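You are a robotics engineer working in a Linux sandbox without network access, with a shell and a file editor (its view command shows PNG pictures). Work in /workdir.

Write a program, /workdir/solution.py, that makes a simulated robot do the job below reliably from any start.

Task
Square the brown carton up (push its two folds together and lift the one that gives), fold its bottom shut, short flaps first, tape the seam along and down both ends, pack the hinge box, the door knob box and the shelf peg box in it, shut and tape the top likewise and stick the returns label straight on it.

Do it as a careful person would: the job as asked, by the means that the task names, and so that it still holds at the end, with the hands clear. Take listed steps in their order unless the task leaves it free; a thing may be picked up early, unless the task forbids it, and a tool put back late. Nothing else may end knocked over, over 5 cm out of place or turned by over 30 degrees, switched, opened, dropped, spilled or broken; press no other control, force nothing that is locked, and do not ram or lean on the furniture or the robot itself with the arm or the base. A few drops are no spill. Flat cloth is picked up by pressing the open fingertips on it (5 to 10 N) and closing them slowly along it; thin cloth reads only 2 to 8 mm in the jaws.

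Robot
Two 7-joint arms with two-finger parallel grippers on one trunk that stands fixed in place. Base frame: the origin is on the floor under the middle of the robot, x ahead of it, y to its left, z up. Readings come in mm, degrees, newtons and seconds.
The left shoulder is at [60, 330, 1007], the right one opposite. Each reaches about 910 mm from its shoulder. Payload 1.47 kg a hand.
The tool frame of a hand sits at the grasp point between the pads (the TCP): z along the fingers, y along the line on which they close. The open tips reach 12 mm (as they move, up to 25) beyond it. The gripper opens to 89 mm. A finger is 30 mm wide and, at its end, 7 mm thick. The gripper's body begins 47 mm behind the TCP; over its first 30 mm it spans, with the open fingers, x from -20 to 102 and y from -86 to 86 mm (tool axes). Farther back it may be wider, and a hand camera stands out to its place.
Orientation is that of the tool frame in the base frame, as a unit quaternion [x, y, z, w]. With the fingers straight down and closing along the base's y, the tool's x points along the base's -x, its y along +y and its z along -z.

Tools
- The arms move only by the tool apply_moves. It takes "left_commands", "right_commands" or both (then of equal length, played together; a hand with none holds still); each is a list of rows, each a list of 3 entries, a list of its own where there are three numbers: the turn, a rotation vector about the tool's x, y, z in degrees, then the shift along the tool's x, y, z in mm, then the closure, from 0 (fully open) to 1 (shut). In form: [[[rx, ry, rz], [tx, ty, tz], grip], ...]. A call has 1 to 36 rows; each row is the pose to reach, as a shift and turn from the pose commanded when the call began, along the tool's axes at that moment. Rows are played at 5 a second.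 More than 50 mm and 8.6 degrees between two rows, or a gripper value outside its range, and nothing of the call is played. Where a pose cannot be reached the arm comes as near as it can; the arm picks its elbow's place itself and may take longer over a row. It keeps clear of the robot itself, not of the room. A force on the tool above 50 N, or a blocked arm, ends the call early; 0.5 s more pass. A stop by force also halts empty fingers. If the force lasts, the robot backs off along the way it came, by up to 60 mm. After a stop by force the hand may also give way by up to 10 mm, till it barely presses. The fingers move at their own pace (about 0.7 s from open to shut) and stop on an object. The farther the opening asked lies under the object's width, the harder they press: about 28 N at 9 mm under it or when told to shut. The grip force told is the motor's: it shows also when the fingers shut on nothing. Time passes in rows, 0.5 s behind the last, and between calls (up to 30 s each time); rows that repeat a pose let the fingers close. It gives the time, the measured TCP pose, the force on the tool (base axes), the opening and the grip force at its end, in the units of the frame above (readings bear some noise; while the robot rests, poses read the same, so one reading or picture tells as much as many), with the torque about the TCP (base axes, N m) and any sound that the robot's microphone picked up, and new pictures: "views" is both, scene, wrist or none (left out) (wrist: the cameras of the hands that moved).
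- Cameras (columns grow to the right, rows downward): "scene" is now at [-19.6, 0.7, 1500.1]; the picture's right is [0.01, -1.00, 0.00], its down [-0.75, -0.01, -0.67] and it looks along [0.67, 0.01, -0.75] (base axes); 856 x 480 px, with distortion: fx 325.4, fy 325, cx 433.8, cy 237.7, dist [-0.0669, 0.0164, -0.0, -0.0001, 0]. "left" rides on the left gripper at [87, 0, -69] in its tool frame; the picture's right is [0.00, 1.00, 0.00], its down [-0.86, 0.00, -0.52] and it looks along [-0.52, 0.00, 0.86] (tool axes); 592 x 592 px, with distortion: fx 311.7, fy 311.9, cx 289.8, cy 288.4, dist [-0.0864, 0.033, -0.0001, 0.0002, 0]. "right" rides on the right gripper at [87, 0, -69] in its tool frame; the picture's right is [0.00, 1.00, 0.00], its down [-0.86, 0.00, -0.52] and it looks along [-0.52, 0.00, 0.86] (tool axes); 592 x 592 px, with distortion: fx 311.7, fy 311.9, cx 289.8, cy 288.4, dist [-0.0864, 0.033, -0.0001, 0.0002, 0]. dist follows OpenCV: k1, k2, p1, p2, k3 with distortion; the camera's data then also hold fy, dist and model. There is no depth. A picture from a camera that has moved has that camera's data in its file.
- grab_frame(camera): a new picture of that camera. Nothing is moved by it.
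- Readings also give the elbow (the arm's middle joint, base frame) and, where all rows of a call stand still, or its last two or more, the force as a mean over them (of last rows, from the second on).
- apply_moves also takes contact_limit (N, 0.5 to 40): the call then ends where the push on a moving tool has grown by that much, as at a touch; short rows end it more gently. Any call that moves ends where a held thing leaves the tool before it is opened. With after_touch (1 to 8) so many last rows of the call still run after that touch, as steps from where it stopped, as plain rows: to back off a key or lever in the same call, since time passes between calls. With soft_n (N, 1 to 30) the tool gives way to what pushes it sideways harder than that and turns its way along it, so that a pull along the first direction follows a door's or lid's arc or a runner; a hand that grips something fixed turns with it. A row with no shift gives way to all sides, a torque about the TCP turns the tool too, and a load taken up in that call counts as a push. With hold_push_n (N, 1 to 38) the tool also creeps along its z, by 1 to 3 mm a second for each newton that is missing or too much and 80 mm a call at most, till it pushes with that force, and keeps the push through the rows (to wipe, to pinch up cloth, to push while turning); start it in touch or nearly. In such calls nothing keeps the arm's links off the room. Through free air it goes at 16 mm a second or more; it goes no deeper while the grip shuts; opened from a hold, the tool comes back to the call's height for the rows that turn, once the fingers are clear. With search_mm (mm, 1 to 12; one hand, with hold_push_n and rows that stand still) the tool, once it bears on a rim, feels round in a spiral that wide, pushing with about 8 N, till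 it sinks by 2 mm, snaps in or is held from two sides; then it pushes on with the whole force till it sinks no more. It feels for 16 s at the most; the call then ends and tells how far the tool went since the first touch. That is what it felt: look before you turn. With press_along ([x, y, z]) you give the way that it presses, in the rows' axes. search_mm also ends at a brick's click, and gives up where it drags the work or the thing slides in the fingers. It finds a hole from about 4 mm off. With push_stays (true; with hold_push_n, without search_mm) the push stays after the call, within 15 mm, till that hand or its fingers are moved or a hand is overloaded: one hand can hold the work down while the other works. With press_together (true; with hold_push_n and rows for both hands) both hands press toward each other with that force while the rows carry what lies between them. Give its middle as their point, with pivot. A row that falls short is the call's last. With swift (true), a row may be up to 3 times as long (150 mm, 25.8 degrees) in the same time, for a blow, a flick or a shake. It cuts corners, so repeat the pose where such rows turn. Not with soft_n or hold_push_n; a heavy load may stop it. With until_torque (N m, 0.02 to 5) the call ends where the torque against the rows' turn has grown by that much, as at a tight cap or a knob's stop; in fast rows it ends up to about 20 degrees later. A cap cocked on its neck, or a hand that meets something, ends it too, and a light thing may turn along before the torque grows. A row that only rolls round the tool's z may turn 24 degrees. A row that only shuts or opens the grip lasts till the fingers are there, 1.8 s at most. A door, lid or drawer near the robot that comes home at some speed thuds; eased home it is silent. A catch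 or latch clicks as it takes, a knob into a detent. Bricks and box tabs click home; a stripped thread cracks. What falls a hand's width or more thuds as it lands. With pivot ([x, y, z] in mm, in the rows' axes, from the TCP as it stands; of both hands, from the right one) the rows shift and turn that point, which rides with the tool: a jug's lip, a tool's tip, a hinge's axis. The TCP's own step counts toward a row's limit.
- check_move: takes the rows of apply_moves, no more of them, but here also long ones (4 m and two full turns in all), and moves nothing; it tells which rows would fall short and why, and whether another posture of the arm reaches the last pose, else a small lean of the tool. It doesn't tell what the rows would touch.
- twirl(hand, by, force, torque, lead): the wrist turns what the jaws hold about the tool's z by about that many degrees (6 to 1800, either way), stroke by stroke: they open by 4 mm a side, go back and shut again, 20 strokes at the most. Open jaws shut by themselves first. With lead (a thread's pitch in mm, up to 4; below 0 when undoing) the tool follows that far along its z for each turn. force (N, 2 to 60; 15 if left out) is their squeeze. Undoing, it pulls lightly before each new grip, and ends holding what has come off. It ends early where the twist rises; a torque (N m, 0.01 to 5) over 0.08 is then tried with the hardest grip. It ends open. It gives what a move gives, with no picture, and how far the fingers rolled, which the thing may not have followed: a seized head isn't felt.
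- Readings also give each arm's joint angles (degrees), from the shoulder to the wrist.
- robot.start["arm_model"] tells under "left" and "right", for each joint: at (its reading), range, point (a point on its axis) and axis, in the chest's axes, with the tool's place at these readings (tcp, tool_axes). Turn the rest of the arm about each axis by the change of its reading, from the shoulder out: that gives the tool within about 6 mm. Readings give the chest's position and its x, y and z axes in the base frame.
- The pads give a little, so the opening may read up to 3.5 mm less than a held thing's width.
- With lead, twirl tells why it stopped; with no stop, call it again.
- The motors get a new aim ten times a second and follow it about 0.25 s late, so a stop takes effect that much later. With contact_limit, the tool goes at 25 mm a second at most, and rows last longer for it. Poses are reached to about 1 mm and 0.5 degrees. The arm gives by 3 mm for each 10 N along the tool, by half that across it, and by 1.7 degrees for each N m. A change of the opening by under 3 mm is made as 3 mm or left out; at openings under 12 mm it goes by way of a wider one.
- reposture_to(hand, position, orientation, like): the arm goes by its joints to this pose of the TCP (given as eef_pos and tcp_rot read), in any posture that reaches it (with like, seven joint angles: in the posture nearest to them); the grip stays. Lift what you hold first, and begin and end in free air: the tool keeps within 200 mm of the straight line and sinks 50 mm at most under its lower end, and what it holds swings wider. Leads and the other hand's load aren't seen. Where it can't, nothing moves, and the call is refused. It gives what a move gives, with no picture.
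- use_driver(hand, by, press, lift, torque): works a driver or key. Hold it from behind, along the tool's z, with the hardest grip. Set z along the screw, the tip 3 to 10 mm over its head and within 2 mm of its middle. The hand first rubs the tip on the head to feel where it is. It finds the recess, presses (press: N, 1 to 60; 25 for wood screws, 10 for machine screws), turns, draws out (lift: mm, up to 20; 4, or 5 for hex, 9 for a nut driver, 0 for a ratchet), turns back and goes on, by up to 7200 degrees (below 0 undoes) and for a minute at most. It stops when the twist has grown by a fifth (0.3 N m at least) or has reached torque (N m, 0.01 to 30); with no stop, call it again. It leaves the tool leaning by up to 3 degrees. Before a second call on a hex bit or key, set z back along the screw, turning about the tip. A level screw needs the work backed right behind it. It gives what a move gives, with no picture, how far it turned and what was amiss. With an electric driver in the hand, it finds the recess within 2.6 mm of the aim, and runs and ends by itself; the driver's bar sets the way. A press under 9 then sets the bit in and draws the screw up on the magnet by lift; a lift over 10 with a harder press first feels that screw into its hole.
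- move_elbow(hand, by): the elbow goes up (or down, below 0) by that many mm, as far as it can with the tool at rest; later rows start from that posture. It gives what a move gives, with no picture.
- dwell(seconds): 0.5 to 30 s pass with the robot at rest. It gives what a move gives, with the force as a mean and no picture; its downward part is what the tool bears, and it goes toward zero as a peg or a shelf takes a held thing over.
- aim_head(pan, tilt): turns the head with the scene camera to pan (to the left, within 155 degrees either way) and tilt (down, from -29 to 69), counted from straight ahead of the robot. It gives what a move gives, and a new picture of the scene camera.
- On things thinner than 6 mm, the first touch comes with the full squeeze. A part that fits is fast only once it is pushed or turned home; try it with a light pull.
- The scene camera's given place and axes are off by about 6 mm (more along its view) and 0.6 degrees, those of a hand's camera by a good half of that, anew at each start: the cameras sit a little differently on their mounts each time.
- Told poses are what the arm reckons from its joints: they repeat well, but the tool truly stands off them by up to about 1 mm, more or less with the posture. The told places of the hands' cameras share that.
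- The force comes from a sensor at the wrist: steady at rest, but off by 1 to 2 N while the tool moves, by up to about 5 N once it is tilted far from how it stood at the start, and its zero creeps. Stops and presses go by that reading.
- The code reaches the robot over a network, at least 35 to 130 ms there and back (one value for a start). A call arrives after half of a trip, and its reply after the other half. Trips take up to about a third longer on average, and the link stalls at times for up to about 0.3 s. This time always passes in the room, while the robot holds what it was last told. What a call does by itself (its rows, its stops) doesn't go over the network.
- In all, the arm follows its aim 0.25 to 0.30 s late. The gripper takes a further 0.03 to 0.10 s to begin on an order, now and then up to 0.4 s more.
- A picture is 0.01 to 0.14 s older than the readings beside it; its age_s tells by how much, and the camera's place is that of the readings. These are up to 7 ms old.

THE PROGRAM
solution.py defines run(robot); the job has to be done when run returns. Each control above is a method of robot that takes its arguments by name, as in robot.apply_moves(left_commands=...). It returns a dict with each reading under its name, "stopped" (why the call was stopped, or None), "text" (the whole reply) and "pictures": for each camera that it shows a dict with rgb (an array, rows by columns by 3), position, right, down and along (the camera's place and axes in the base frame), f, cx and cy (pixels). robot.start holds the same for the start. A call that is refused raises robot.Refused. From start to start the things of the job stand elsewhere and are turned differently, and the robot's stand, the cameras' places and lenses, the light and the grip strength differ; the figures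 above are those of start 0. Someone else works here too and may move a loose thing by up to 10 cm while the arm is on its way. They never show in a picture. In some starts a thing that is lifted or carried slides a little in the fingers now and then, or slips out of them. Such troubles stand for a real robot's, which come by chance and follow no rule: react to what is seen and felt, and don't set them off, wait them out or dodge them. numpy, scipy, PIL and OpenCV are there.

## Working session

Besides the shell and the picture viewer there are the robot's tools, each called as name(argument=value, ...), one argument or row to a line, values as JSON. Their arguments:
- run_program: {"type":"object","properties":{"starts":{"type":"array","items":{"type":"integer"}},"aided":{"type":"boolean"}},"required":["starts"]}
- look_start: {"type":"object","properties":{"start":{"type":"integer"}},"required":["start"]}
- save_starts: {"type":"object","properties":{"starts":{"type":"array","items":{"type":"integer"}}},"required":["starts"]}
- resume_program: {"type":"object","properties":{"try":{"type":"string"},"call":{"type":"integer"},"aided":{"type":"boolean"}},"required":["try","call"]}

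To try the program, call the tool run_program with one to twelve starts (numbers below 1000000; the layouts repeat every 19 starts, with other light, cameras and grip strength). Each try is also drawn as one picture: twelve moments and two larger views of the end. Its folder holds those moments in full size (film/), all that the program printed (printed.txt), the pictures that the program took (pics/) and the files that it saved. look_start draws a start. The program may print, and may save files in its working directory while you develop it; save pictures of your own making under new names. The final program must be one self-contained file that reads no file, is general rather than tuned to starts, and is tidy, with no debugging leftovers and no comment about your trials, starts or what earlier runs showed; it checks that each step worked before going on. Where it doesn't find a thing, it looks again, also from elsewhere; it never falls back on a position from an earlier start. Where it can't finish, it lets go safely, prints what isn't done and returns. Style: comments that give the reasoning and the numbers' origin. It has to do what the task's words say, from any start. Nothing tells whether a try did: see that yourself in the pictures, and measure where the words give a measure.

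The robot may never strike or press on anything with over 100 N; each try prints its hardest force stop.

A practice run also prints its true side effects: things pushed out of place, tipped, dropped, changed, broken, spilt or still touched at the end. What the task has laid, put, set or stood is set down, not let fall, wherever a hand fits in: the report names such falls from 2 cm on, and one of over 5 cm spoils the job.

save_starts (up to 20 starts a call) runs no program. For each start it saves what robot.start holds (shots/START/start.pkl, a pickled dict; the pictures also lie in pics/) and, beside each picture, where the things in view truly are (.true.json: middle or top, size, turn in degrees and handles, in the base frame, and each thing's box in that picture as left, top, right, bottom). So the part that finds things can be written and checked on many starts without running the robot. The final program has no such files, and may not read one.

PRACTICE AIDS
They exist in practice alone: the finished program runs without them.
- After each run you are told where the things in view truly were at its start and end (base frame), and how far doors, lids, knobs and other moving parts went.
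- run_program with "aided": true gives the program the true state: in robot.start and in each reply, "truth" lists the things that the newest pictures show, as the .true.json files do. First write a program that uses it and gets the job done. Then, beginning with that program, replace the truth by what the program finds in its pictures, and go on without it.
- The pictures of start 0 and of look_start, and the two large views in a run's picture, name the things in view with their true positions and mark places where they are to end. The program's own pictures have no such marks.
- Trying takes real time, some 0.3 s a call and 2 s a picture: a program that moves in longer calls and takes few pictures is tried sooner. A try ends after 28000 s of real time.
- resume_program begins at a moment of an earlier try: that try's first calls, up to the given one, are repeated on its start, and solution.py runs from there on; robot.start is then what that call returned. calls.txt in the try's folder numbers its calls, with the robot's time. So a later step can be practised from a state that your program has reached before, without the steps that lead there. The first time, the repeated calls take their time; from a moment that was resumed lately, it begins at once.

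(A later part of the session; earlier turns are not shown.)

run_program(
  starts=[17,42,14,15,18,40,43,20,22,27,30,10],
  aided=true,
)

```text
start 17: the program ran to its end; ended at 1122 s after 593 calls; force stops 0; side effects: none; picture: runs/079_start17/film.png
truly, at the start (base frame, mm): brown carton middle [571.0, -130.0, 722.0], turned -94.0 degrees; hinge box middle [448.0, 158.0, 738.0], turned -60.0 degrees; brown carton inside top [526.0, -127.0, 798.0], turned -94.0 degrees; door knob box middle [541.0, 124.0, 739.0], turned -77.0 degrees; shelf peg box middle [644.0, 239.0, 735.0], turned 132.0 degrees; returns label middle [703.0, 130.0, 795.0], turned -90.0 degrees; brown carton front bottom flap middle [482.0, -124.0, 722.0], turned to 0.0 degrees (shut 90.0, open 0.0); brown carton left bottom flap middle [488.0, -89.0, 728.0], turned to 0.0 degrees (shut 90.0, open 0.0); brown carton back bottom flap middle [472.0, -273.0, 731.0], turned to 0.0 degrees (shut 90.0, open 0.0); brown carton left wall middle [573.0, -95.0, 728.0], turned to 2.0 degrees (shut 90.0, open 0.0); brown carton back wall middle [561.0, -279.0, 731.0], turned to 178.0 degrees (shut 90.0, open 0.0); label feeder middle [729.0, 130.0, 757.0], turned -90.0 degrees; brown carton left top flap middle [658.0, -100.0, 728.0], turned to 0.0 degrees (shut 90.0, open 0.0); brown carton front top flap middle [659.0, -136.0, 722.0], turned to 0.0 degrees (shut 90.0, open 0.0); brown carton back top flap middle [649.0, -285.0, 731.0], turned to 0.0 degrees (shut 90.0, open 0.0)
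truly, at the end (base frame, mm): brown carton middle [558.0, -231.0, 772.0], turned 142.0 degrees; returns label middle [582.0, -197.0, 825.0], turned -129.0 degrees; brown carton front top flap middle [582.0, -201.0, 823.0], turned to 90.3 degrees (shut 90.0, open 0.0); brown carton right top flap middle [546.0, -122.0, 819.0], turned to 90.1 degrees (shut 90.0, open 0.0); brown carton left top flap middle [661.0, -216.0, 819.0], turned to 90.6 degrees (shut 90.0, open 0.0); red tape gun middle [615.0, -513.0, 749.0], turned 8.0 degrees; brown carton right wall middle [515.0, -100.0, 772.0], turned to 87.7 degrees (shut 90.0, open 0.0)
truly, parts that move: brown carton front bottom flap turns from 90 (shut) to 0 (open) degrees: 0 at the start, -0.2 to 90.4 on the way, 90 at the end; brown carton left bottom flap turns from 90 (shut) to 0 (open) degrees: 0 at the start, -2.5 to 171.3 on the way, 89.7 at the end; brown carton back bottom flap turns from 90 (shut) to 0 (open) degrees: 0 at the start, -7.1 to 90.3 on the way, 90 at the end; brown carton left wall turns from 90 (shut) to 0 (open) degrees: 2 at the start, 2 to 135 on the way, 87.7 at the end; brown carton back wall turns from 90 (shut) to 0 (open) degrees: 178 at the start, 45 to 178 on the way, 92.3 at the end; brown carton left top flap turns from 90 (shut) to 0 (open) degrees: 0 at the start, -1.3 to 168.2 on the way, 90.6 at the end; brown carton front top flap turns from 90 (shut) to 0 (open) degrees: 0 at the start, -44.8 to 90.4 on the way, 90.3 at the end; brown carton back top flap turns from 90 (shut) to 0 (open) degrees: 0 at the start, -52 to 90.3 on the way, 90.3 at the end

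start 42: the program ran to its end; ended at 897 s after 557 calls; force stops 0; side effects: none; picture: runs/079_start42/film.png
truly, at the start (base frame, mm): brown carton middle [638.0, 4.0, 722.0], turned -79.0 degrees; hinge box middle [469.0, 190.0, 738.0], turned 71.0 degrees; brown carton inside top [594.0, -4.0, 798.0], turned -79.0 degrees; door knob box middle [567.0, 163.0, 739.0], turned -3.0 degrees; shelf peg box middle [533.0, 310.0, 735.0], turned 56.0 degrees; returns label middle [703.0, 215.0, 795.0], turned -92.0 degrees; brown carton back bottom flap middle [579.0, -160.0, 731.0], turned to 0.0 degrees (shut 90.0, open 0.0); brown carton front bottom flap middle [550.0, -13.0, 722.0], turned to 0.0 degrees (shut 90.0, open 0.0); brown carton left bottom flap middle [547.0, 23.0, 728.0], turned to 0.0 degrees (shut 90.0, open 0.0); brown carton back wall middle [666.0, -143.0, 731.0], turned to 178.0 degrees (shut 90.0, open 0.0); brown carton left wall middle [631.0, 39.0, 728.0], turned to 2.0 degrees (shut 90.0, open 0.0); brown carton back top flap middle [753.0, -126.0, 731.0], turned to 0.0 degrees (shut 90.0, open 0.0); brown carton front top flap middle [725.0, 21.0, 722.0], turned to 0.0 degrees (shut 90.0, open 0.0); brown carton left top flap middle [714.0, 55.0, 728.0], turned to 0.0 degrees (shut 90.0, open 0.0); label feeder middle [729.0, 214.0, 757.0], turned -92.0 degrees
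truly, at the end (base frame, mm): brown carton middle [570.0, -230.0, 846.0], turned -30.0 degrees; hinge box middle [469.0, 190.0, 738.0], turned 71.0 degrees; brown carton inside top [608.0, -164.0, 891.0], turned -30.0 degrees; door knob box middle [641.0, 366.0, 739.0], turned -4.0 degrees; shelf peg box middle [533.0, 310.0, 735.0], turned 56.0 degrees; returns label middle [703.0, 215.0, 795.0], turned -92.0 degrees; brown carton front bottom flap middle [589.0, -197.0, 897.0], turned to 90.3 degrees (shut 90.0, open 0.0); brown carton front top flap middle [570.0, -230.0, 758.0], turned to 0.7 degrees (shut 90.0, open 0.0); brown carton right bottom flap middle [674.0, -200.0, 893.0], turned to 90.1 degrees (shut 90.0, open 0.0); brown carton right wall middle [707.0, -220.0, 846.0], turned to 88.3 degrees (shut 90.0, open 0.0); brown carton right top flap middle [706.0, -220.0, 762.0], turned to 1.0 degrees (shut 90.0, open 0.0); brown carton left bottom flap middle [545.0, -129.0, 893.0], turned to 90.1 degrees (shut 90.0, open 0.0); brown carton back bottom flap middle [631.0, -132.0, 897.0], turned to 90.3 degrees (shut 90.0, open 0.0); brown carton left wall middle [513.0, -109.0, 846.0], turned to 88.3 degrees (shut 90.0, open 0.0); brown carton back wall middle [650.0, -99.0, 846.0], turned to 91.7 degrees (shut 90.0, open 0.0); brown carton left top flap middle [512.0, -109.0, 762.0], turned to -1.2 degrees (shut 90.0, open 0.0)
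truly, parts that move: brown carton back bottom flap turns from 90 (shut) to 0 (open) degrees: 0 at the start, -7.3 to 90.3 on the way, 90.3 at the end; brown carton front bottom flap turns from 90 (shut) to 0 (open) degrees: 0 at the start, -8.4 to 90.3 on the way, 90.3 at the end; brown carton left bottom flap turns from 90 (shut) to 0 (open) degrees: 0 at the start, -0.2 to 164.7 on the way, 90.1 at the end; brown carton back wall turns from 90 (shut) to 0 (open) degrees: 178 at the start, 45 to 178 on the way, 91.7 at the end; brown carton left wall turns from 90 (shut) to 0 (open) degrees: 2 at the start, 2 to 135 on the way, 88.3 at the end; brown carton back top flap turns from 90 (shut) to 0 (open) degrees: 0 at the start, -2.7 to 1.1 on the way, -0 at the end; brown carton front top flap turns from 90 (shut) to 0 (open) degrees: 0 at the start, -1.6 to 3.2 on the way, 0.7 at the end; brown carton left top flap turns from 90 (shut) to 0 (open) degrees: 0 at the start, -1.3 to 0 on the way, -1.2 at the end

start 14: the program ran to its end; ended at 1089 s after 626 calls; force stops 0; side effects: none; picture: runs/079_start14/film.png
truly, at the start (base frame, mm): brown carton middle [563.0, -191.0, 722.0], turned -92.0 degrees; hinge box middle [509.0, 104.0, 738.0], turned -111.0 degrees; brown carton inside top [519.0, -189.0, 798.0], turned -92.0 degrees; door knob box middle [624.0, 134.0, 739.0], turned 128.0 degrees; shelf peg box middle [622.0, 238.0, 735.0], turned -105.0 degrees; returns label middle [786.0, 0.0, 795.0], turned -58.0 degrees; brown carton back bottom flap middle [468.0, -337.0, 731.0], turned to 0.0 degrees (shut 90.0, open 0.0); brown carton back wall middle [557.0, -341.0, 731.0], turned to 178.0 degrees (shut 90.0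, open 0.0); brown carton front bottom flap middle [474.0, -187.0, 722.0], turned to 0.0 degrees (shut 90.0, open 0.0); brown carton left bottom flap middle [480.0, -152.0, 728.0], turned to 0.0 degrees (shut 90.0, open 0.0); brown carton back top flap middle [646.0, -345.0, 731.0], turned to 0.0 degrees (shut 90.0, open 0.0); brown carton left wall middle [565.0, -156.0, 728.0], turned to 2.0 degrees (shut 90.0, open 0.0); brown carton front top flap middle [652.0, -195.0, 722.0], turned to 0.0 degrees (shut 90.0, open 0.0); brown carton left top flap middle [649.0, -160.0, 728.0], turned to 0.0 degrees (shut 90.0, open 0.0); label feeder middle [808.0, 14.0, 757.0], turned -58.0 degrees; red tape gun middle [662.0, -556.0, 749.0], turned 10.0 degrees
truly, at the end (base frame, mm): brown carton middle [471.0, -265.0, 772.0], turned 125.0 degrees; returns label middle [499.0, -239.0, 825.0], turned -145.0 degrees; brown carton front top flap middle [502.0, -243.0, 823.0], turned to 90.2 degrees (shut 90.0, open 0.0); brown carton left top flap middle [573.0, -279.0, 819.0], turned to 90.2 degrees (shut 90.0, open 0.0); brown carton back top flap middle [562.0, -193.0, 823.0], turned to 90.3 degrees (shut 90.0, open 0.0); brown carton left wall middle [597.0, -309.0, 772.0], turned to 87.5 degrees (shut 90.0, open 0.0); brown carton right top flap middle [491.0, -157.0, 819.0], turned to 90.2 degrees (shut 90.0, open 0.0)
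truly, parts that move: brown carton back bottom flap turns from 90 (shut) to 0 (open) degrees: 0 at the start, -7.2 to 90.4 on the way, 90.1 at the end; brown carton back wall turns from 90 (shut) to 0 (open) degrees: 178 at the start, 79.7 to 178 on the way, 92.5 at the end; brown carton front bottom flap turns from 90 (shut) to 0 (open) degrees: 0 at the start, -1.5 to 90.4 on the way, 90.1 at the end; brown carton left bottom flap turns from 90 (shut) to 0 (open) degrees: 0 at the start, 0 to 162.1 on the way, 89.7 at the end; brown carton back top flap turns from 90 (shut) to 0 (open) degrees: 0 at the start, -53.9 to 90.4 on the way, 90.3 at the end; brown carton left wall turns from 90 (shut) to 0 (open) degrees: 2 at the start, 2 to 100.3 on the way, 87.5 at the end; brown carton front top flap turns from 90 (shut) to 0 (open) degrees: 0 at the start, -45.1 to 90.3 on the way, 90.2 at the end; brown carton left top flap turns from 90 (shut) to 0 (open) degrees: 0 at the start, -1.5 to 167.9 on the way, 90.2 at the end

start 15: the program ran to its end; ended at 1133 s after 651 calls; force stops 0; side effects: none; picture: runs/079_start15/film.png
truly, at the start (base frame, mm): brown carton middle [625.0, -217.0, 722.0], turned -87.0 degrees; hinge box middle [535.0, 29.0, 738.0], turned -89.0 degrees; brown carton inside top [581.0, -219.0, 798.0], turned -87.0 degrees; door knob box middle [569.0, 175.0, 739.0], turned -37.0 degrees; shelf peg box middle [736.0, 162.0, 735.0], turned -1.0 degrees; returns label middle [660.0, 10.0, 795.0], turned -76.0 degrees; brown carton left bottom flap middle [539.0, -186.0, 728.0], turned to 0.0 degrees (shut 90.0, open 0.0); brown carton front bottom flap middle [536.0, -221.0, 722.0], turned to 0.0 degrees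 (shut 90.0, open 0.0); brown carton back bottom flap middle [544.0, -371.0, 731.0], turned to 0.0 degrees (shut 90.0, open 0.0); brown carton left wall middle [623.0, -182.0, 728.0], turned to 2.0 degrees (shut 90.0, open 0.0); brown carton back wall middle [632.0, -367.0, 731.0], turned to 178.0 degrees (shut 90.0, open 0.0); brown carton left top flap middle [708.0, -178.0, 728.0], turned to 0.0 degrees (shut 90.0, open 0.0); brown carton front top flap middle [714.0, -213.0, 722.0], turned to 0.0 degrees (shut 90.0, open 0.0); label feeder middle [686.0, 16.0, 757.0], turned -76.0 degrees; brown carton back top flap middle [721.0, -362.0, 731.0], turned to 0.0 degrees (shut 90.0, open 0.0)
truly, at the end (base frame, mm): brown carton middle [468.0, -305.0, 772.0], turned 121.0 degrees; returns label middle [500.0, -280.0, 825.0], turned -149.0 degrees; brown carton front top flap middle [501.0, -286.0, 823.0], turned to 90.3 degrees (shut 90.0, open 0.0); brown carton left top flap middle [569.0, -327.0, 819.0], turned to 90.0 degrees (shut 90.0, open 0.0); brown carton back top flap middle [564.0, -241.0, 823.0], turned to 90.3 degrees (shut 90.0, open 0.0); brown carton right top flap middle [496.0, -199.0, 819.0], turned to 90.0 degrees (shut 90.0, open 0.0); brown carton left wall middle [590.0, -359.0, 772.0], turned to 87.6 degrees (shut 90.0, open 0.0); brown carton back wall middle [597.0, -221.0, 772.0], turned to 92.4 degrees (shut 90.0, open 0.0); brown carton right wall middle [475.0, -167.0, 772.0], turned to 87.6 degrees (shut 90.0, open 0.0)
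truly, parts that move: brown carton left bottom flap turns from 90 (shut) to 0 (open) degrees: 0 at the start, -0.3 to 165.1 on the way, 89.7 at the end; brown carton front bottom flap turns from 90 (shut) to 0 (open) degrees: 0 at the start, 0 to 90.3 on the way, 90.1 at the end; brown carton back bottom flap turns from 90 (shut) to 0 (open) degrees: 0 at the start, -7.2 to 90.3 on the way, 90.1 at the end; brown carton left wall turns from 90 (shut) to 0 (open) degrees: 2 at the start, 2 to 135 on the way, 87.6 at the end; brown carton back wall turns from 90 (shut) to 0 (open) degrees: 178 at the start, 45 to 178 on the way, 92.4 at the end; brown carton left top flap turns from 90 (shut) to 0 (open) degrees: 0 at the start, -1.3 to 168.1 on the way, 90 at the end; brown carton front top flap turns from 90 (shut) to 0 (open) degrees: 0 at the start, -45.1 to 90.3 on the way, 90.3 at the end; brown carton back top flap turns from 90 (shut) to 0 (open) degrees: 0 at the start, -48 to 90.3 on the way, 90.3 at the end

start 18: the program ran to its end; ended at 1068 s after 551 calls; force stops 0; side effects: none; picture: runs/079_start18/film.png
truly, at the start (base frame, mm): brown carton middle [562.0, -214.0, 722.0], turned -14.0 degrees; hinge box middle [460.0, 155.0, 738.0], turned 104.0 degrees; brown carton inside top [552.0, -257.0, 798.0], turned -14.0 degrees; door knob box middle [577.0, 75.0, 739.0], turned 14.0 degrees; shelf peg box middle [631.0, 291.0, 735.0], turned 123.0 degrees; returns label middle [694.0, 58.0, 795.0], turned -114.0 degrees; brown carton left bottom flap middle [508.0, -288.0, 728.0], turned to 0.0 degrees (shut 90.0, open 0.0); brown carton front bottom flap middle [541.0, -300.0, 722.0], turned to 0.0 degrees (shut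 90.0, open 0.0); brown carton left wall middle [528.0, -205.0, 728.0], turned to 2.0 degrees (shut 90.0, open 0.0); label feeder middle [718.0, 48.0, 757.0], turned -114.0 degrees; brown carton left top flap middle [549.0, -123.0, 728.0], turned to 0.0 degrees (shut 90.0, open 0.0); brown carton front top flap middle [584.0, -128.0, 722.0], turned to 0.0 degrees (shut 90.0, open 0.0); brown carton back bottom flap middle [686.0, -336.0, 731.0], turned to 0.0 degrees (shut 90.0, open 0.0); brown carton back wall middle [708.0, -250.0, 731.0], turned to 178.0 degrees (shut 90.0, open 0.0); red tape gun middle [612.0, -506.0, 749.0], turned 10.0 degrees; brown carton back top flap middle [729.0, -164.0, 731.0], turned to 0.0 degrees (shut 90.0, open 0.0)
truly, at the end (base frame, mm): brown carton middle [558.0, -233.0, 772.0], turned 141.0 degrees; returns label middle [583.0, -199.0, 825.0], turned -129.0 degrees; brown carton front top flap middle [582.0, -204.0, 823.0], turned to 90.3 degrees (shut 90.0, open 0.0); brown carton right top flap middle [549.0, -125.0, 819.0], turned to 90.6 degrees (shut 90.0, open 0.0); brown carton left top flap middle [661.0, -220.0, 818.0], turned to 91.0 degrees (shut 90.0, open 0.0); red tape gun middle [611.0, -508.0, 749.0], turned 12.0 degrees; brown carton right wall middle [518.0, -101.0, 772.0], turned to 87.9 degrees (shut 90.0, open 0.0)
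truly, parts that move: brown carton left bottom flap turns from 90 (shut) to 0 (open) degrees: 0 at the start, -0.5 to 165.1 on the way, 89.7 at the end; brown carton front bottom flap turns from 90 (shut) to 0 (open) degrees: 0 at the start, -0.4 to 90.4 on the way, 90.1 at the end; brown carton left wall turns from 90 (shut) to 0 (open) degrees: 2 at the start, 2 to 135 on the way, 87.9 at the end; brown carton left top flap turns from 90 (shut) to 0 (open) degrees: 0 at the start, -1.3 to 167.8 on the way, 91 at the end; brown carton front top flap turns from 90 (shut) to 0 (open) degrees: 0 at the start, -45 to 90.4 on the way, 90.3 at the end; brown carton back bottom flap turns from 90 (shut) to 0 (open) degrees: 0 at the start, -7.2 to 90.4 on the way, 90 at the end; brown carton back wall turns from 90 (shut) to 0 (open) degrees: 178 at the start, 45 to 178 on the way, 92.1 at the end; brown carton back top flap turns from 90 (shut) to 0 (open) degrees: 0 at the start, -47.9 to 90.4 on the way, 90.3 at the end

start 40: the program ran to its end; ended at 1084 s after 584 calls; force stops 0; side effects: none; picture: runs/079_start40/film.png
truly, at the start (base frame, mm): brown carton middle [592.0, -164.0, 722.0], turned -93.0 degrees; hinge box middle [629.0, 196.0, 738.0], turned 149.0 degrees; brown carton inside top [548.0, -162.0, 798.0], turned -93.0 degrees; door knob box middle [586.0, 69.0, 739.0], turned 155.0 degrees; shelf peg box middle [535.0, 311.0, 735.0], turned -97.0 degrees; returns label middle [761.0, 106.0, 795.0], turned -86.0 degrees; brown carton back bottom flap middle [495.0, -309.0, 731.0], turned to 0.0 degrees (shut 90.0, open 0.0); brown carton front bottom flap middle [504.0, -160.0, 722.0], turned to 0.0 degrees (shut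 90.0, open 0.0); brown carton back wall middle [584.0, -314.0, 731.0], turned to 178.0 degrees (shut 90.0, open 0.0); brown carton left bottom flap middle [509.0, -125.0, 728.0], turned to 0.0 degrees (shut 90.0, open 0.0); brown carton left wall middle [594.0, -129.0, 728.0], turned to 2.0 degrees (shut 90.0, open 0.0); brown carton back top flap middle [673.0, -319.0, 731.0], turned to 0.0 degrees (shut 90.0, open 0.0); label feeder middle [787.0, 108.0, 757.0], turned -86.0 degrees; brown carton front top flap middle [681.0, -169.0, 722.0], turned to 0.0 degrees (shut 90.0, open 0.0); brown carton left top flap middle [679.0, -134.0, 728.0], turned to 0.0 degrees (shut 90.0, open 0.0); red tape gun middle [662.0, -506.0, 749.0], turned 10.0 degrees
truly, at the end (base frame, mm): brown carton middle [558.0, -230.0, 772.0], turned 140.0 degrees; returns label middle [583.0, -195.0, 825.0], turned -130.0 degrees; brown carton front top flap middle [582.0, -201.0, 823.0], turned to 90.3 degrees (shut 90.0, open 0.0); brown carton right top flap middle [549.0, -121.0, 819.0], turned to 90.0 degrees (shut 90.0, open 0.0); brown carton left top flap middle [661.0, -218.0, 819.0], turned to 90.1 degrees (shut 90.0, open 0.0); brown carton right wall middle [519.0, -98.0, 772.0], turned to 87.8 degrees (shut 90.0, open 0.0)
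truly, parts that move: brown carton back bottom flap turns from 90 (shut) to 0 (open) degrees: 0 at the start, -7.2 to 90.3 on the way, 90.1 at the end; brown carton front bottom flap turns from 90 (shut) to 0 (open) degrees: 0 at the start, -0.5 to 90.4 on the way, 90.1 at the end; brown carton back wall turns from 90 (shut) to 0 (open) degrees: 178 at the start, 45 to 178 on the way, 92.2 at the end; brown carton left bottom flap turns from 90 (shut) to 0 (open) degrees: 0 at the start, -0.4 to 164.7 on the way, 89.7 at the end; brown carton left wall turns from 90 (shut) to 0 (open) degrees: 2 at the start, 2 to 135 on the way, 87.8 at the end; brown carton back top flap turns from 90 (shut) to 0 (open) degrees: 0 at the start, -45.9 to 90.3 on the way, 90.3 at the end; brown carton front top flap turns from 90 (shut) to 0 (open) degrees: 0 at the start, -44.9 to 90.3 on the way, 90.3 at the end; brown carton left top flap turns from 90 (shut) to 0 (open) degrees: 0 at the start, -1.5 to 167.8 on the way, 90.1 at the end

start 43: the program ran to its end; ended at 1036 s after 526 calls; force stops 0; side effects: none; picture: runs/079_start43/film.png
truly, at the start (base frame, mm): brown carton middle [662.0, -134.0, 722.0], turned -88.0 degrees; hinge box middle [612.0, 40.0, 738.0], turned -179.0 degrees; brown carton inside top [617.0, -135.0, 798.0], turned -88.0 degrees; door knob box middle [649.0, 202.0, 739.0], turned -9.0 degrees; shelf peg box middle [717.0, 99.0, 735.0], turned -84.0 degrees; returns label middle [827.0, 38.0, 795.0], turned -114.0 degrees; brown carton front bottom flap middle [573.0, -137.0, 722.0], turned to 0.0 degrees (shut 90.0, open 0.0); brown carton left bottom flap middle [576.0, -102.0, 728.0], turned to 0.0 degrees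 (shut 90.0, open 0.0); brown carton back bottom flap middle [579.0, -287.0, 731.0], turned to 0.0 degrees (shut 90.0, open 0.0); brown carton left wall middle [660.0, -98.0, 728.0], turned to 2.0 degrees (shut 90.0, open 0.0); brown carton back wall middle [668.0, -283.0, 731.0], turned to 178.0 degrees (shut 90.0, open 0.0)
truly, at the end (base frame, mm): brown carton middle [561.0, -234.0, 772.0], turned 142.0 degrees; returns label middle [586.0, -198.0, 825.0], turned -128.0 degrees; brown carton front top flap middle [584.0, -204.0, 823.0], turned to 90.3 degrees (shut 90.0, open 0.0); brown carton right top flap middle [549.0, -125.0, 819.0], turned to 90.4 degrees (shut 90.0, open 0.0); brown carton left top flap middle [663.0, -218.0, 818.0], turned to 91.1 degrees (shut 90.0, open 0.0); brown carton right wall middle [518.0, -102.0, 772.0], turned to 87.7 degrees (shut 90.0, open 0.0)
truly, parts that move: brown carton front bottom flap turns from 90 (shut) to 0 (open) degrees: 0 at the start, -0.3 to 90.3 on the way, 90.1 at the end; brown carton left bottom flap turns from 90 (shut) to 0 (open) degrees: 0 at the start, -0.2 to 165.2 on the way, 89.7 at the end; brown carton back bottom flap turns from 90 (shut) to 0 (open) degrees: 0 at the start, -7.3 to 90.4 on the way, 90 at the end; brown carton left wall turns from 90 (shut) to 0 (open) degrees: 2 at the start, 2 to 135 on the way, 87.7 at the end; brown carton back wall turns from 90 (shut) to 0 (open) degrees: 178 at the start, 45 to 178 on the way, 92.3 at the end; brown carton back top flap turns from 90 (shut) to 0 (open) degrees: 0 at the start, -46.1 to 90.4 on the way, 90.3 at the end; brown carton left top flap turns from 90 (shut) to 0 (open) degrees: 0 at the start, -1.4 to 168 on the way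, 91.1 at the end; brown carton front top flap turns from 90 (shut) to 0 (open) degrees: 0 at the start, -45.3 to 90.3 on the way, 90.3 at the end

start 20: the program ran to its end; ended at 1092 s after 593 calls; force stops 0; side effects: none; picture: runs/079_start20/film.png
truly, at the start (base frame, mm): hinge box middle [562.0, 168.0, 738.0], turned -79.0 degrees; brown carton inside top [640.0, -219.0, 798.0], turned -96.0 degrees; door knob box middle [530.0, -119.0, 739.0], turned 173.0 degrees; shelf peg box middle [670.0, 206.0, 735.0], turned 4.0 degrees; returns label middle [699.0, 101.0, 795.0], turned -105.0 degrees; brown carton back bottom flap middle [581.0, -364.0, 731.0], turned to 0.0 degrees (shut 90.0, open 0.0); brown carton front bottom flap middle [596.0, -215.0, 722.0], turned to 0.0 degrees (shut 90.0, open 0.0); brown carton back wall middle [669.0, -373.0, 731.0], turned to 178.0 degrees (shut 90.0, open 0.0); brown carton left bottom flap middle [603.0, -180.0, 728.0], turned to 0.0 degrees (shut 90.0, open 0.0); brown carton left wall middle [688.0, -189.0, 728.0], turned to 2.0 degrees (shut 90.0, open 0.0); brown carton back top flap middle [758.0, -381.0, 731.0], turned to 0.0 degrees (shut 90.0, open 0.0); brown carton front top flap middle [773.0, -232.0, 722.0], turned to 0.0 degrees (shut 90.0, open 0.0); red tape gun middle [662.0, -556.0, 749.0], turned 10.0 degrees; brown carton left top flap middle [772.0, -197.0, 728.0], turned to 0.0 degrees (shut 90.0, open 0.0); scaled cartridge middle [648.0, 810.0, 757.0], turned -90.0 degrees; new cartridge middle [648.0, 900.0, 757.0], turned -90.0 degrees
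truly, at the end (base frame, mm): brown carton middle [559.0, -234.0, 772.0], turned 141.0 degrees; returns label middle [584.0, -197.0, 825.0], turned -130.0 degrees; brown carton front top flap middle [583.0, -204.0, 823.0], turned to 90.3 degrees (shut 90.0, open 0.0); brown carton right top flap middle [548.0, -125.0, 819.0], turned to 90.0 degrees (shut 90.0, open 0.0); brown carton left top flap middle [661.0, -220.0, 819.0], turned to 90.6 degrees (shut 90.0, open 0.0); brown carton right wall middle [518.0, -102.0, 772.0], turned to 87.5 degrees (shut 90.0, open 0.0)
truly, parts that move: brown carton back bottom flap turns from 90 (shut) to 0 (open) degrees: 0 at the start, -7.3 to 90.3 on the way, 90.1 at the end; brown carton front bottom flap turns from 90 (shut) to 0 (open) degrees: 0 at the start, -0.5 to 90.3 on the way, 90.1 at the end; brown carton back wall turns from 90 (shut) to 0 (open) degrees: 178 at the start, 45 to 178 on the way, 92.5 at the end; brown carton left bottom flap turns from 90 (shut) to 0 (open) degrees: 0 at the start, 0 to 166.4 on the way, 89.7 at the end; brown carton left wall turns from 90 (shut) to 0 (open) degrees: 2 at the start, 2 to 135 on the way, 87.5 at the end; brown carton back top flap turns from 90 (shut) to 0 (open) degrees: 0 at the start, -44.7 to 90.4 on the way, 90.3 at the end; brown carton front top flap turns from 90 (shut) to 0 (open) degrees: 0 at the start, -45.2 to 90.3 on the way, 90.3 at the end; brown carton left top flap turns from 90 (shut) to 0 (open) degrees: 0 at the start, -1.3 to 168.5 on the way, 90.6 at the end

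start 22: the program ran to its end; ended at 1083 s after 568 calls; force stops 0; side effects: none; picture: runs/079_start22/film.png
truly, at the start (base frame, mm): hinge box middle [632.0, 4.0, 738.0], turned -158.0 degrees; brown carton inside top [615.0, -213.0, 798.0], turned -90.0 degrees; door knob box middle [641.0, 107.0, 739.0], turned -49.0 degrees; shelf peg box middle [813.0, 167.0, 735.0], turned 23.0 degrees; returns label middle [840.0, 49.0, 795.0], turned -86.0 degrees; brown carton left bottom flap middle [575.0, -179.0, 728.0], turned to 0.0 degrees (shut 90.0, open 0.0); brown carton front bottom flap middle [571.0, -214.0, 722.0], turned to 0.0 degrees (shut 90.0, open 0.0); scaled cartridge middle [748.0, 760.0, 757.0], turned -90.0 degrees; brown carton back bottom flap middle [572.0, -364.0, 731.0], turned to 0.0 degrees (shut 90.0, open 0.0); brown carton left wall middle [660.0, -178.0, 728.0], turned to 2.0 degrees (shut 90.0, open 0.0); new cartridge middle [748.0, 850.0, 757.0], turned -90.0 degrees; brown carton back wall middle [661.0, -363.0, 731.0], turned to 178.0 degrees (shut 90.0, open 0.0)
truly, at the end (base frame, mm): brown carton middle [596.0, -230.0, 772.0], turned 140.0 degrees; returns label middle [617.0, -193.0, 825.0], turned -130.0 degrees; brown carton front top flap middle [620.0, -201.0, 823.0], turned to 90.2 degrees (shut 90.0, open 0.0); brown carton right top flap middle [587.0, -121.0, 819.0], turned to 90.0 degrees (shut 90.0, open 0.0); brown carton left top flap middle [698.0, -217.0, 819.0], turned to 90.0 degrees (shut 90.0, open 0.0); brown carton right wall middle [557.0, -97.0, 772.0], turned to 87.5 degrees (shut 90.0, open 0.0)
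truly, parts that move: brown carton left bottom flap turns from 90 (shut) to 0 (open) degrees: 0 at the start, -1.3 to 164 on the way, 89.7 at the end; brown carton front bottom flap turns from 90 (shut) to 0 (open) degrees: 0 at the start, -0.8 to 90.3 on the way, 90.1 at the end; brown carton back bottom flap turns from 90 (shut) to 0 (open) degrees: 0 at the start, -7.6 to 90.3 on the way, 90 at the end; brown carton left wall turns from 90 (shut) to 0 (open) degrees: 2 at the start, 2 to 135 on the way, 87.5 at the end; brown carton back wall turns from 90 (shut) to 0 (open) degrees: 178 at the start, 45 to 178 on the way, 92.5 at the end; brown carton back top flap turns from 90 (shut) to 0 (open) degrees: 0 at the start, -45.9 to 90.3 on the way, 90.3 at the end; brown carton front top flap turns from 90 (shut) to 0 (open) degrees: 0 at the start, -45.5 to 90.3 on the way, 90.2 at the end; brown carton left top flap turns from 90 (shut) to 0 (open) degrees: 0 at the start, -1.1 to 167.9 on the way, 90 at the end

start 27: the program ran to its end; ended at 1087 s after 580 calls; force stops 0; side effects: none; picture: runs/079_start27/film.png
truly, at the start (base frame, mm): brown carton middle [691.0, -185.0, 722.0], turned -97.0 degrees; hinge box middle [585.0, 174.0, 738.0], turned -157.0 degrees; brown carton inside top [646.0, -180.0, 798.0], turned -97.0 degrees; door knob box middle [518.0, -54.0, 739.0], turned 45.0 degrees; shelf peg box middle [530.0, 48.0, 735.0], turned -145.0 degrees; returns label middle [713.0, 9.0, 795.0], turned -69.0 degrees; brown carton back bottom flap middle [585.0, -324.0, 731.0], turned to 0.0 degrees (shut 90.0, open 0.0); brown carton back wall middle [674.0, -334.0, 731.0], turned to 178.0 degrees (shut 90.0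, open 0.0); brown carton front bottom flap middle [602.0, -175.0, 722.0], turned to 0.0 degrees (shut 90.0, open 0.0); brown carton left bottom flap middle [610.0, -140.0, 728.0], turned to 0.0 degrees (shut 90.0, open 0.0); brown carton back top flap middle [762.0, -344.0, 731.0], turned to 0.0 degrees (shut 90.0, open 0.0); label feeder middle [737.0, 18.0, 757.0], turned -69.0 degrees; brown carton left wall middle [695.0, -150.0, 728.0], turned to 2.0 degrees (shut 90.0, open 0.0); red tape gun middle [612.0, -656.0, 749.0], turned 10.0 degrees; brown carton front top flap middle [779.0, -195.0, 722.0], turned to 0.0 degrees (shut 90.0, open 0.0); brown carton left top flap middle [779.0, -160.0, 728.0], turned to 0.0 degrees (shut 90.0, open 0.0)
truly, at the end (base frame, mm): brown carton middle [488.0, -321.0, 772.0], turned 121.0 degrees; returns label middle [525.0, -297.0, 825.0], turned -150.0 degrees; brown carton front top flap middle [521.0, -301.0, 823.0], turned to 90.3 degrees (shut 90.0, open 0.0); brown carton left top flap middle [590.0, -343.0, 819.0], turned to 90.0 degrees (shut 90.0, open 0.0); brown carton back top flap middle [585.0, -258.0, 823.0], turned to 90.3 degrees (shut 90.0, open 0.0); brown carton right top flap middle [516.0, -216.0, 819.0], turned to 90.0 degrees (shut 90.0, open 0.0); brown carton left wall middle [610.0, -375.0, 772.0], turned to 88.1 degrees (shut 90.0, open 0.0); brown carton right wall middle [495.0, -184.0, 772.0], turned to 88.1 degrees (shut 90.0, open 0.0); brown carton back wall middle [618.0, -238.0, 772.0], turned to 91.9 degrees (shut 90.0, open 0.0)
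truly, parts that move: brown carton back bottom flap turns from 90 (shut) to 0 (open) degrees: 0 at the start, -7.6 to 90.4 on the way, 90.1 at the end; brown carton back wall turns from 90 (shut) to 0 (open) degrees: 178 at the start, 45 to 178 on the way, 91.9 at the end; brown carton front bottom flap turns from 90 (shut) to 0 (open) degrees: 0 at the start, -0.4 to 90.4 on the way, 90.1 at the end; brown carton left bottom flap turns from 90 (shut) to 0 (open) degrees: 0 at the start, -0.1 to 164.7 on the way, 89.8 at the end; brown carton back top flap turns from 90 (shut) to 0 (open) degrees: 0 at the start, -48 to 90.3 on the way, 90.3 at the end; brown carton left wall turns from 90 (shut) to 0 (open) degrees: 2 at the start, 2 to 135 on the way, 88.1 at the end; brown carton front top flap turns from 90 (shut) to 0 (open) degrees: 0 at the start, -44.9 to 90.3 on the way, 90.3 at the end; brown carton left top flap turns from 90 (shut) to 0 (open) degrees: 0 at the start, -1.6 to 167.7 on the way, 90 at the end

start 30: the program ran to its end; ended at 1173 s after 616 calls; force stops 0; side effects: none; picture: runs/079_start30/film.png
truly, at the start (base frame, mm): brown carton middle [557.0, -220.0, 722.0], turned -84.0 degrees; hinge box middle [489.0, 16.0, 738.0], turned 78.0 degrees; brown carton inside top [513.0, -225.0, 798.0], turned -84.0 degrees; door knob box middle [589.0, -8.0, 739.0], turned 6.0 degrees; shelf peg box middle [745.0, -73.0, 735.0], turned 0.0 degrees; returns label middle [709.0, 54.0, 795.0], turned -88.0 degrees; brown carton back bottom flap middle [486.0, -379.0, 731.0], turned to 0.0 degrees (shut 90.0, open 0.0); brown carton front bottom flap middle [469.0, -230.0, 722.0], turned to 0.0 degrees (shut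 90.0, open 0.0); brown carton left bottom flap middle [469.0, -194.0, 728.0], turned to 0.0 degrees (shut 90.0, open 0.0); brown carton back wall middle [574.0, -369.0, 731.0], turned to 178.0 degrees (shut 90.0, open 0.0); brown carton left wall middle [553.0, -185.0, 728.0], turned to 2.0 degrees (shut 90.0, open 0.0); label feeder middle [735.0, 54.0, 757.0], turned -88.0 degrees; brown carton back top flap middle [663.0, -359.0, 731.0], turned to 0.0 degrees (shut 90.0, open 0.0); brown carton front top flap middle [646.0, -210.0, 722.0], turned to 0.0 degrees (shut 90.0, open 0.0); brown carton left top flap middle [638.0, -175.0, 728.0], turned to 0.0 degrees (shut 90.0, open 0.0); red tape gun middle [612.0, -606.0, 749.0], turned 10.0 degrees
truly, at the end (base frame, mm): brown carton middle [557.0, -248.0, 772.0], turned 140.0 degrees; returns label middle [578.0, -214.0, 825.0], turned -130.0 degrees; brown carton front top flap middle [581.0, -218.0, 823.0], turned to 90.3 degrees (shut 90.0, open 0.0); brown carton left top flap middle [660.0, -235.0, 819.0], turned to 90.8 degrees (shut 90.0, open 0.0); brown carton right top flap middle [548.0, -139.0, 819.0], turned to 90.0 degrees (shut 90.0, open 0.0); brown carton back top flap middle [626.0, -155.0, 823.0], turned to 90.3 degrees (shut 90.0, open 0.0)
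truly, parts that move: brown carton back bottom flap turns from 90 (shut) to 0 (open) degrees: 0 at the start, -7.2 to 90.4 on the way, 90.1 at the end; brown carton front bottom flap turns from 90 (shut) to 0 (open) degrees: 0 at the start, -0.3 to 90.4 on the way, 90.1 at the end; brown carton left bottom flap turns from 90 (shut) to 0 (open) degrees: 0 at the start, 0 to 165.2 on the way, 89.7 at the end; brown carton back wall turns from 90 (shut) to 0 (open) degrees: 178 at the start, 45 to 178 on the way, 92.2 at the end; brown carton left wall turns from 90 (shut) to 0 (open) degrees: 2 at the start, 2 to 135 on the way, 87.8 at the end; brown carton back top flap turns from 90 (shut) to 0 (open) degrees: 0 at the start, -79.8 to 90.4 on the way, 90.3 at the end; brown carton front top flap turns from 90 (shut) to 0 (open) degrees: 0 at the start, -45.9 to 90.3 on the way, 90.3 at the end; brown carton left top flap turns from 90 (shut) to 0 (open) degrees: 0 at the start, -1.4 to 167.9 on the way, 90.8 at the end

start 10: the program ran to its end; ended at 1096 s after 633 calls; force stops 0; side effects: returns back top is still touched; returns front top is still touched; picture: runs/079_start10/film.png
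truly, at the start (base frame, mm): brown carton middle [645.0, -277.0, 722.0], turned -66.0 degrees; hinge box middle [531.0, -59.0, 738.0], turned 81.0 degrees; brown carton inside top [604.0, -295.0, 798.0], turned -66.0 degrees; door knob box middle [700.0, -18.0, 739.0], turned 169.0 degrees; shelf peg box middle [538.0, 71.0, 735.0], turned 124.0 degrees; returns label middle [787.0, -72.0, 795.0], turned -91.0 degrees; brown carton left bottom flap middle [553.0, -280.0, 728.0], turned to 0.0 degrees (shut 90.0, open 0.0); brown carton front bottom flap middle [564.0, -314.0, 722.0], turned to 0.0 degrees (shut 90.0, open 0.0); brown carton left wall middle [631.0, -245.0, 728.0], turned to 2.0 degrees (shut 90.0, open 0.0); brown carton back bottom flap middle [625.0, -450.0, 731.0], turned to 0.0 degrees (shut 90.0, open 0.0); brown carton back wall middle [706.0, -414.0, 731.0], turned to 178.0 degrees (shut 90.0, open 0.0); brown carton left top flap middle [708.0, -210.0, 728.0], turned to 0.0 degrees (shut 90.0, open 0.0)
truly, at the end (base frame, mm): brown carton middle [539.0, -309.0, 772.0], turned 166.0 degrees; door knob box middle [579.0, -236.0, 745.0], turned 75.0 degrees; shelf peg box middle [553.0, -228.0, 778.0], turned 78.0 degrees; returns label middle [787.0, -72.0, 795.0], turned -91.0 degrees; brown carton front top flap middle [542.0, -297.0, 859.0], turned to 18.8 degrees (shut 90.0, open 0.0); brown carton back top flap middle [571.0, -159.0, 861.0], turned to 0.7 degrees (shut 90.0, open 0.0); brown carton right top flap middle [483.0, -215.0, 828.0], turned to 75.9 degrees (shut 90.0, open 0.0); brown carton left top flap middle [626.0, -253.0, 818.0], turned to 92.0 degrees (shut 90.0, open 0.0); brown carton right wall middle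 [446.0, -207.0, 772.0], turned to 88.0 degrees (shut 90.0, open 0.0); brown carton back wall middle [571.0, -159.0, 772.0], turned to 92.0 degrees (shut 90.0, open 0.0); brown carton front bottom flap middle [548.0, -272.0, 722.0], turned to 90.1 degrees (shut 90.0, open 0.0); brown carton left wall middle [664.0, -261.0, 772.0], turned to 88.0 degrees (shut 90.0, open 0.0); brown carton left bottom flap middle [626.0, -253.0, 725.0], turned to 89.8 degrees (shut 90.0, open 0.0); label feeder middle [813.0, -72.0, 757.0], turned -91.0 degrees; red tape gun middle [669.0, -654.0, 749.0], turned 10.0 degrees
truly, parts that move: brown carton left bottom flap turns from 90 (shut) to 0 (open) degrees: 0 at the start, -0.6 to 165.2 on the way, 89.8 at the end; brown carton front bottom flap turns from 90 (shut) to 0 (open) degrees: 0 at the start, 0 to 90.4 on the way, 90.1 at the end; brown carton left wall turns from 90 (shut) to 0 (open) degrees: 2 at the start, 2 to 135 on the way, 88 at the end; brown carton back bottom flap turns from 90 (shut) to 0 (open) degrees: 0 at the start, -7.2 to 90.4 on the way, 90.1 at the end; brown carton back wall turns from 90 (shut) to 0 (open) degrees: 178 at the start, 45 to 178 on the way, 92 at the end; brown carton left top flap turns from 90 (shut) to 0 (open) degrees: 0 at the start, -1.3 to 168.5 on the way, 92 at the end; brown carton back top flap turns from 90 (shut) to 0 (open) degrees: 0 at the start, -50.2 to 3.2 on the way, 0.7 at the end; brown carton front top flap turns from 90 (shut) to 0 (open) degrees: 0 at the start, -44.7 to 18.9 on the way, 18.8 at the end
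```

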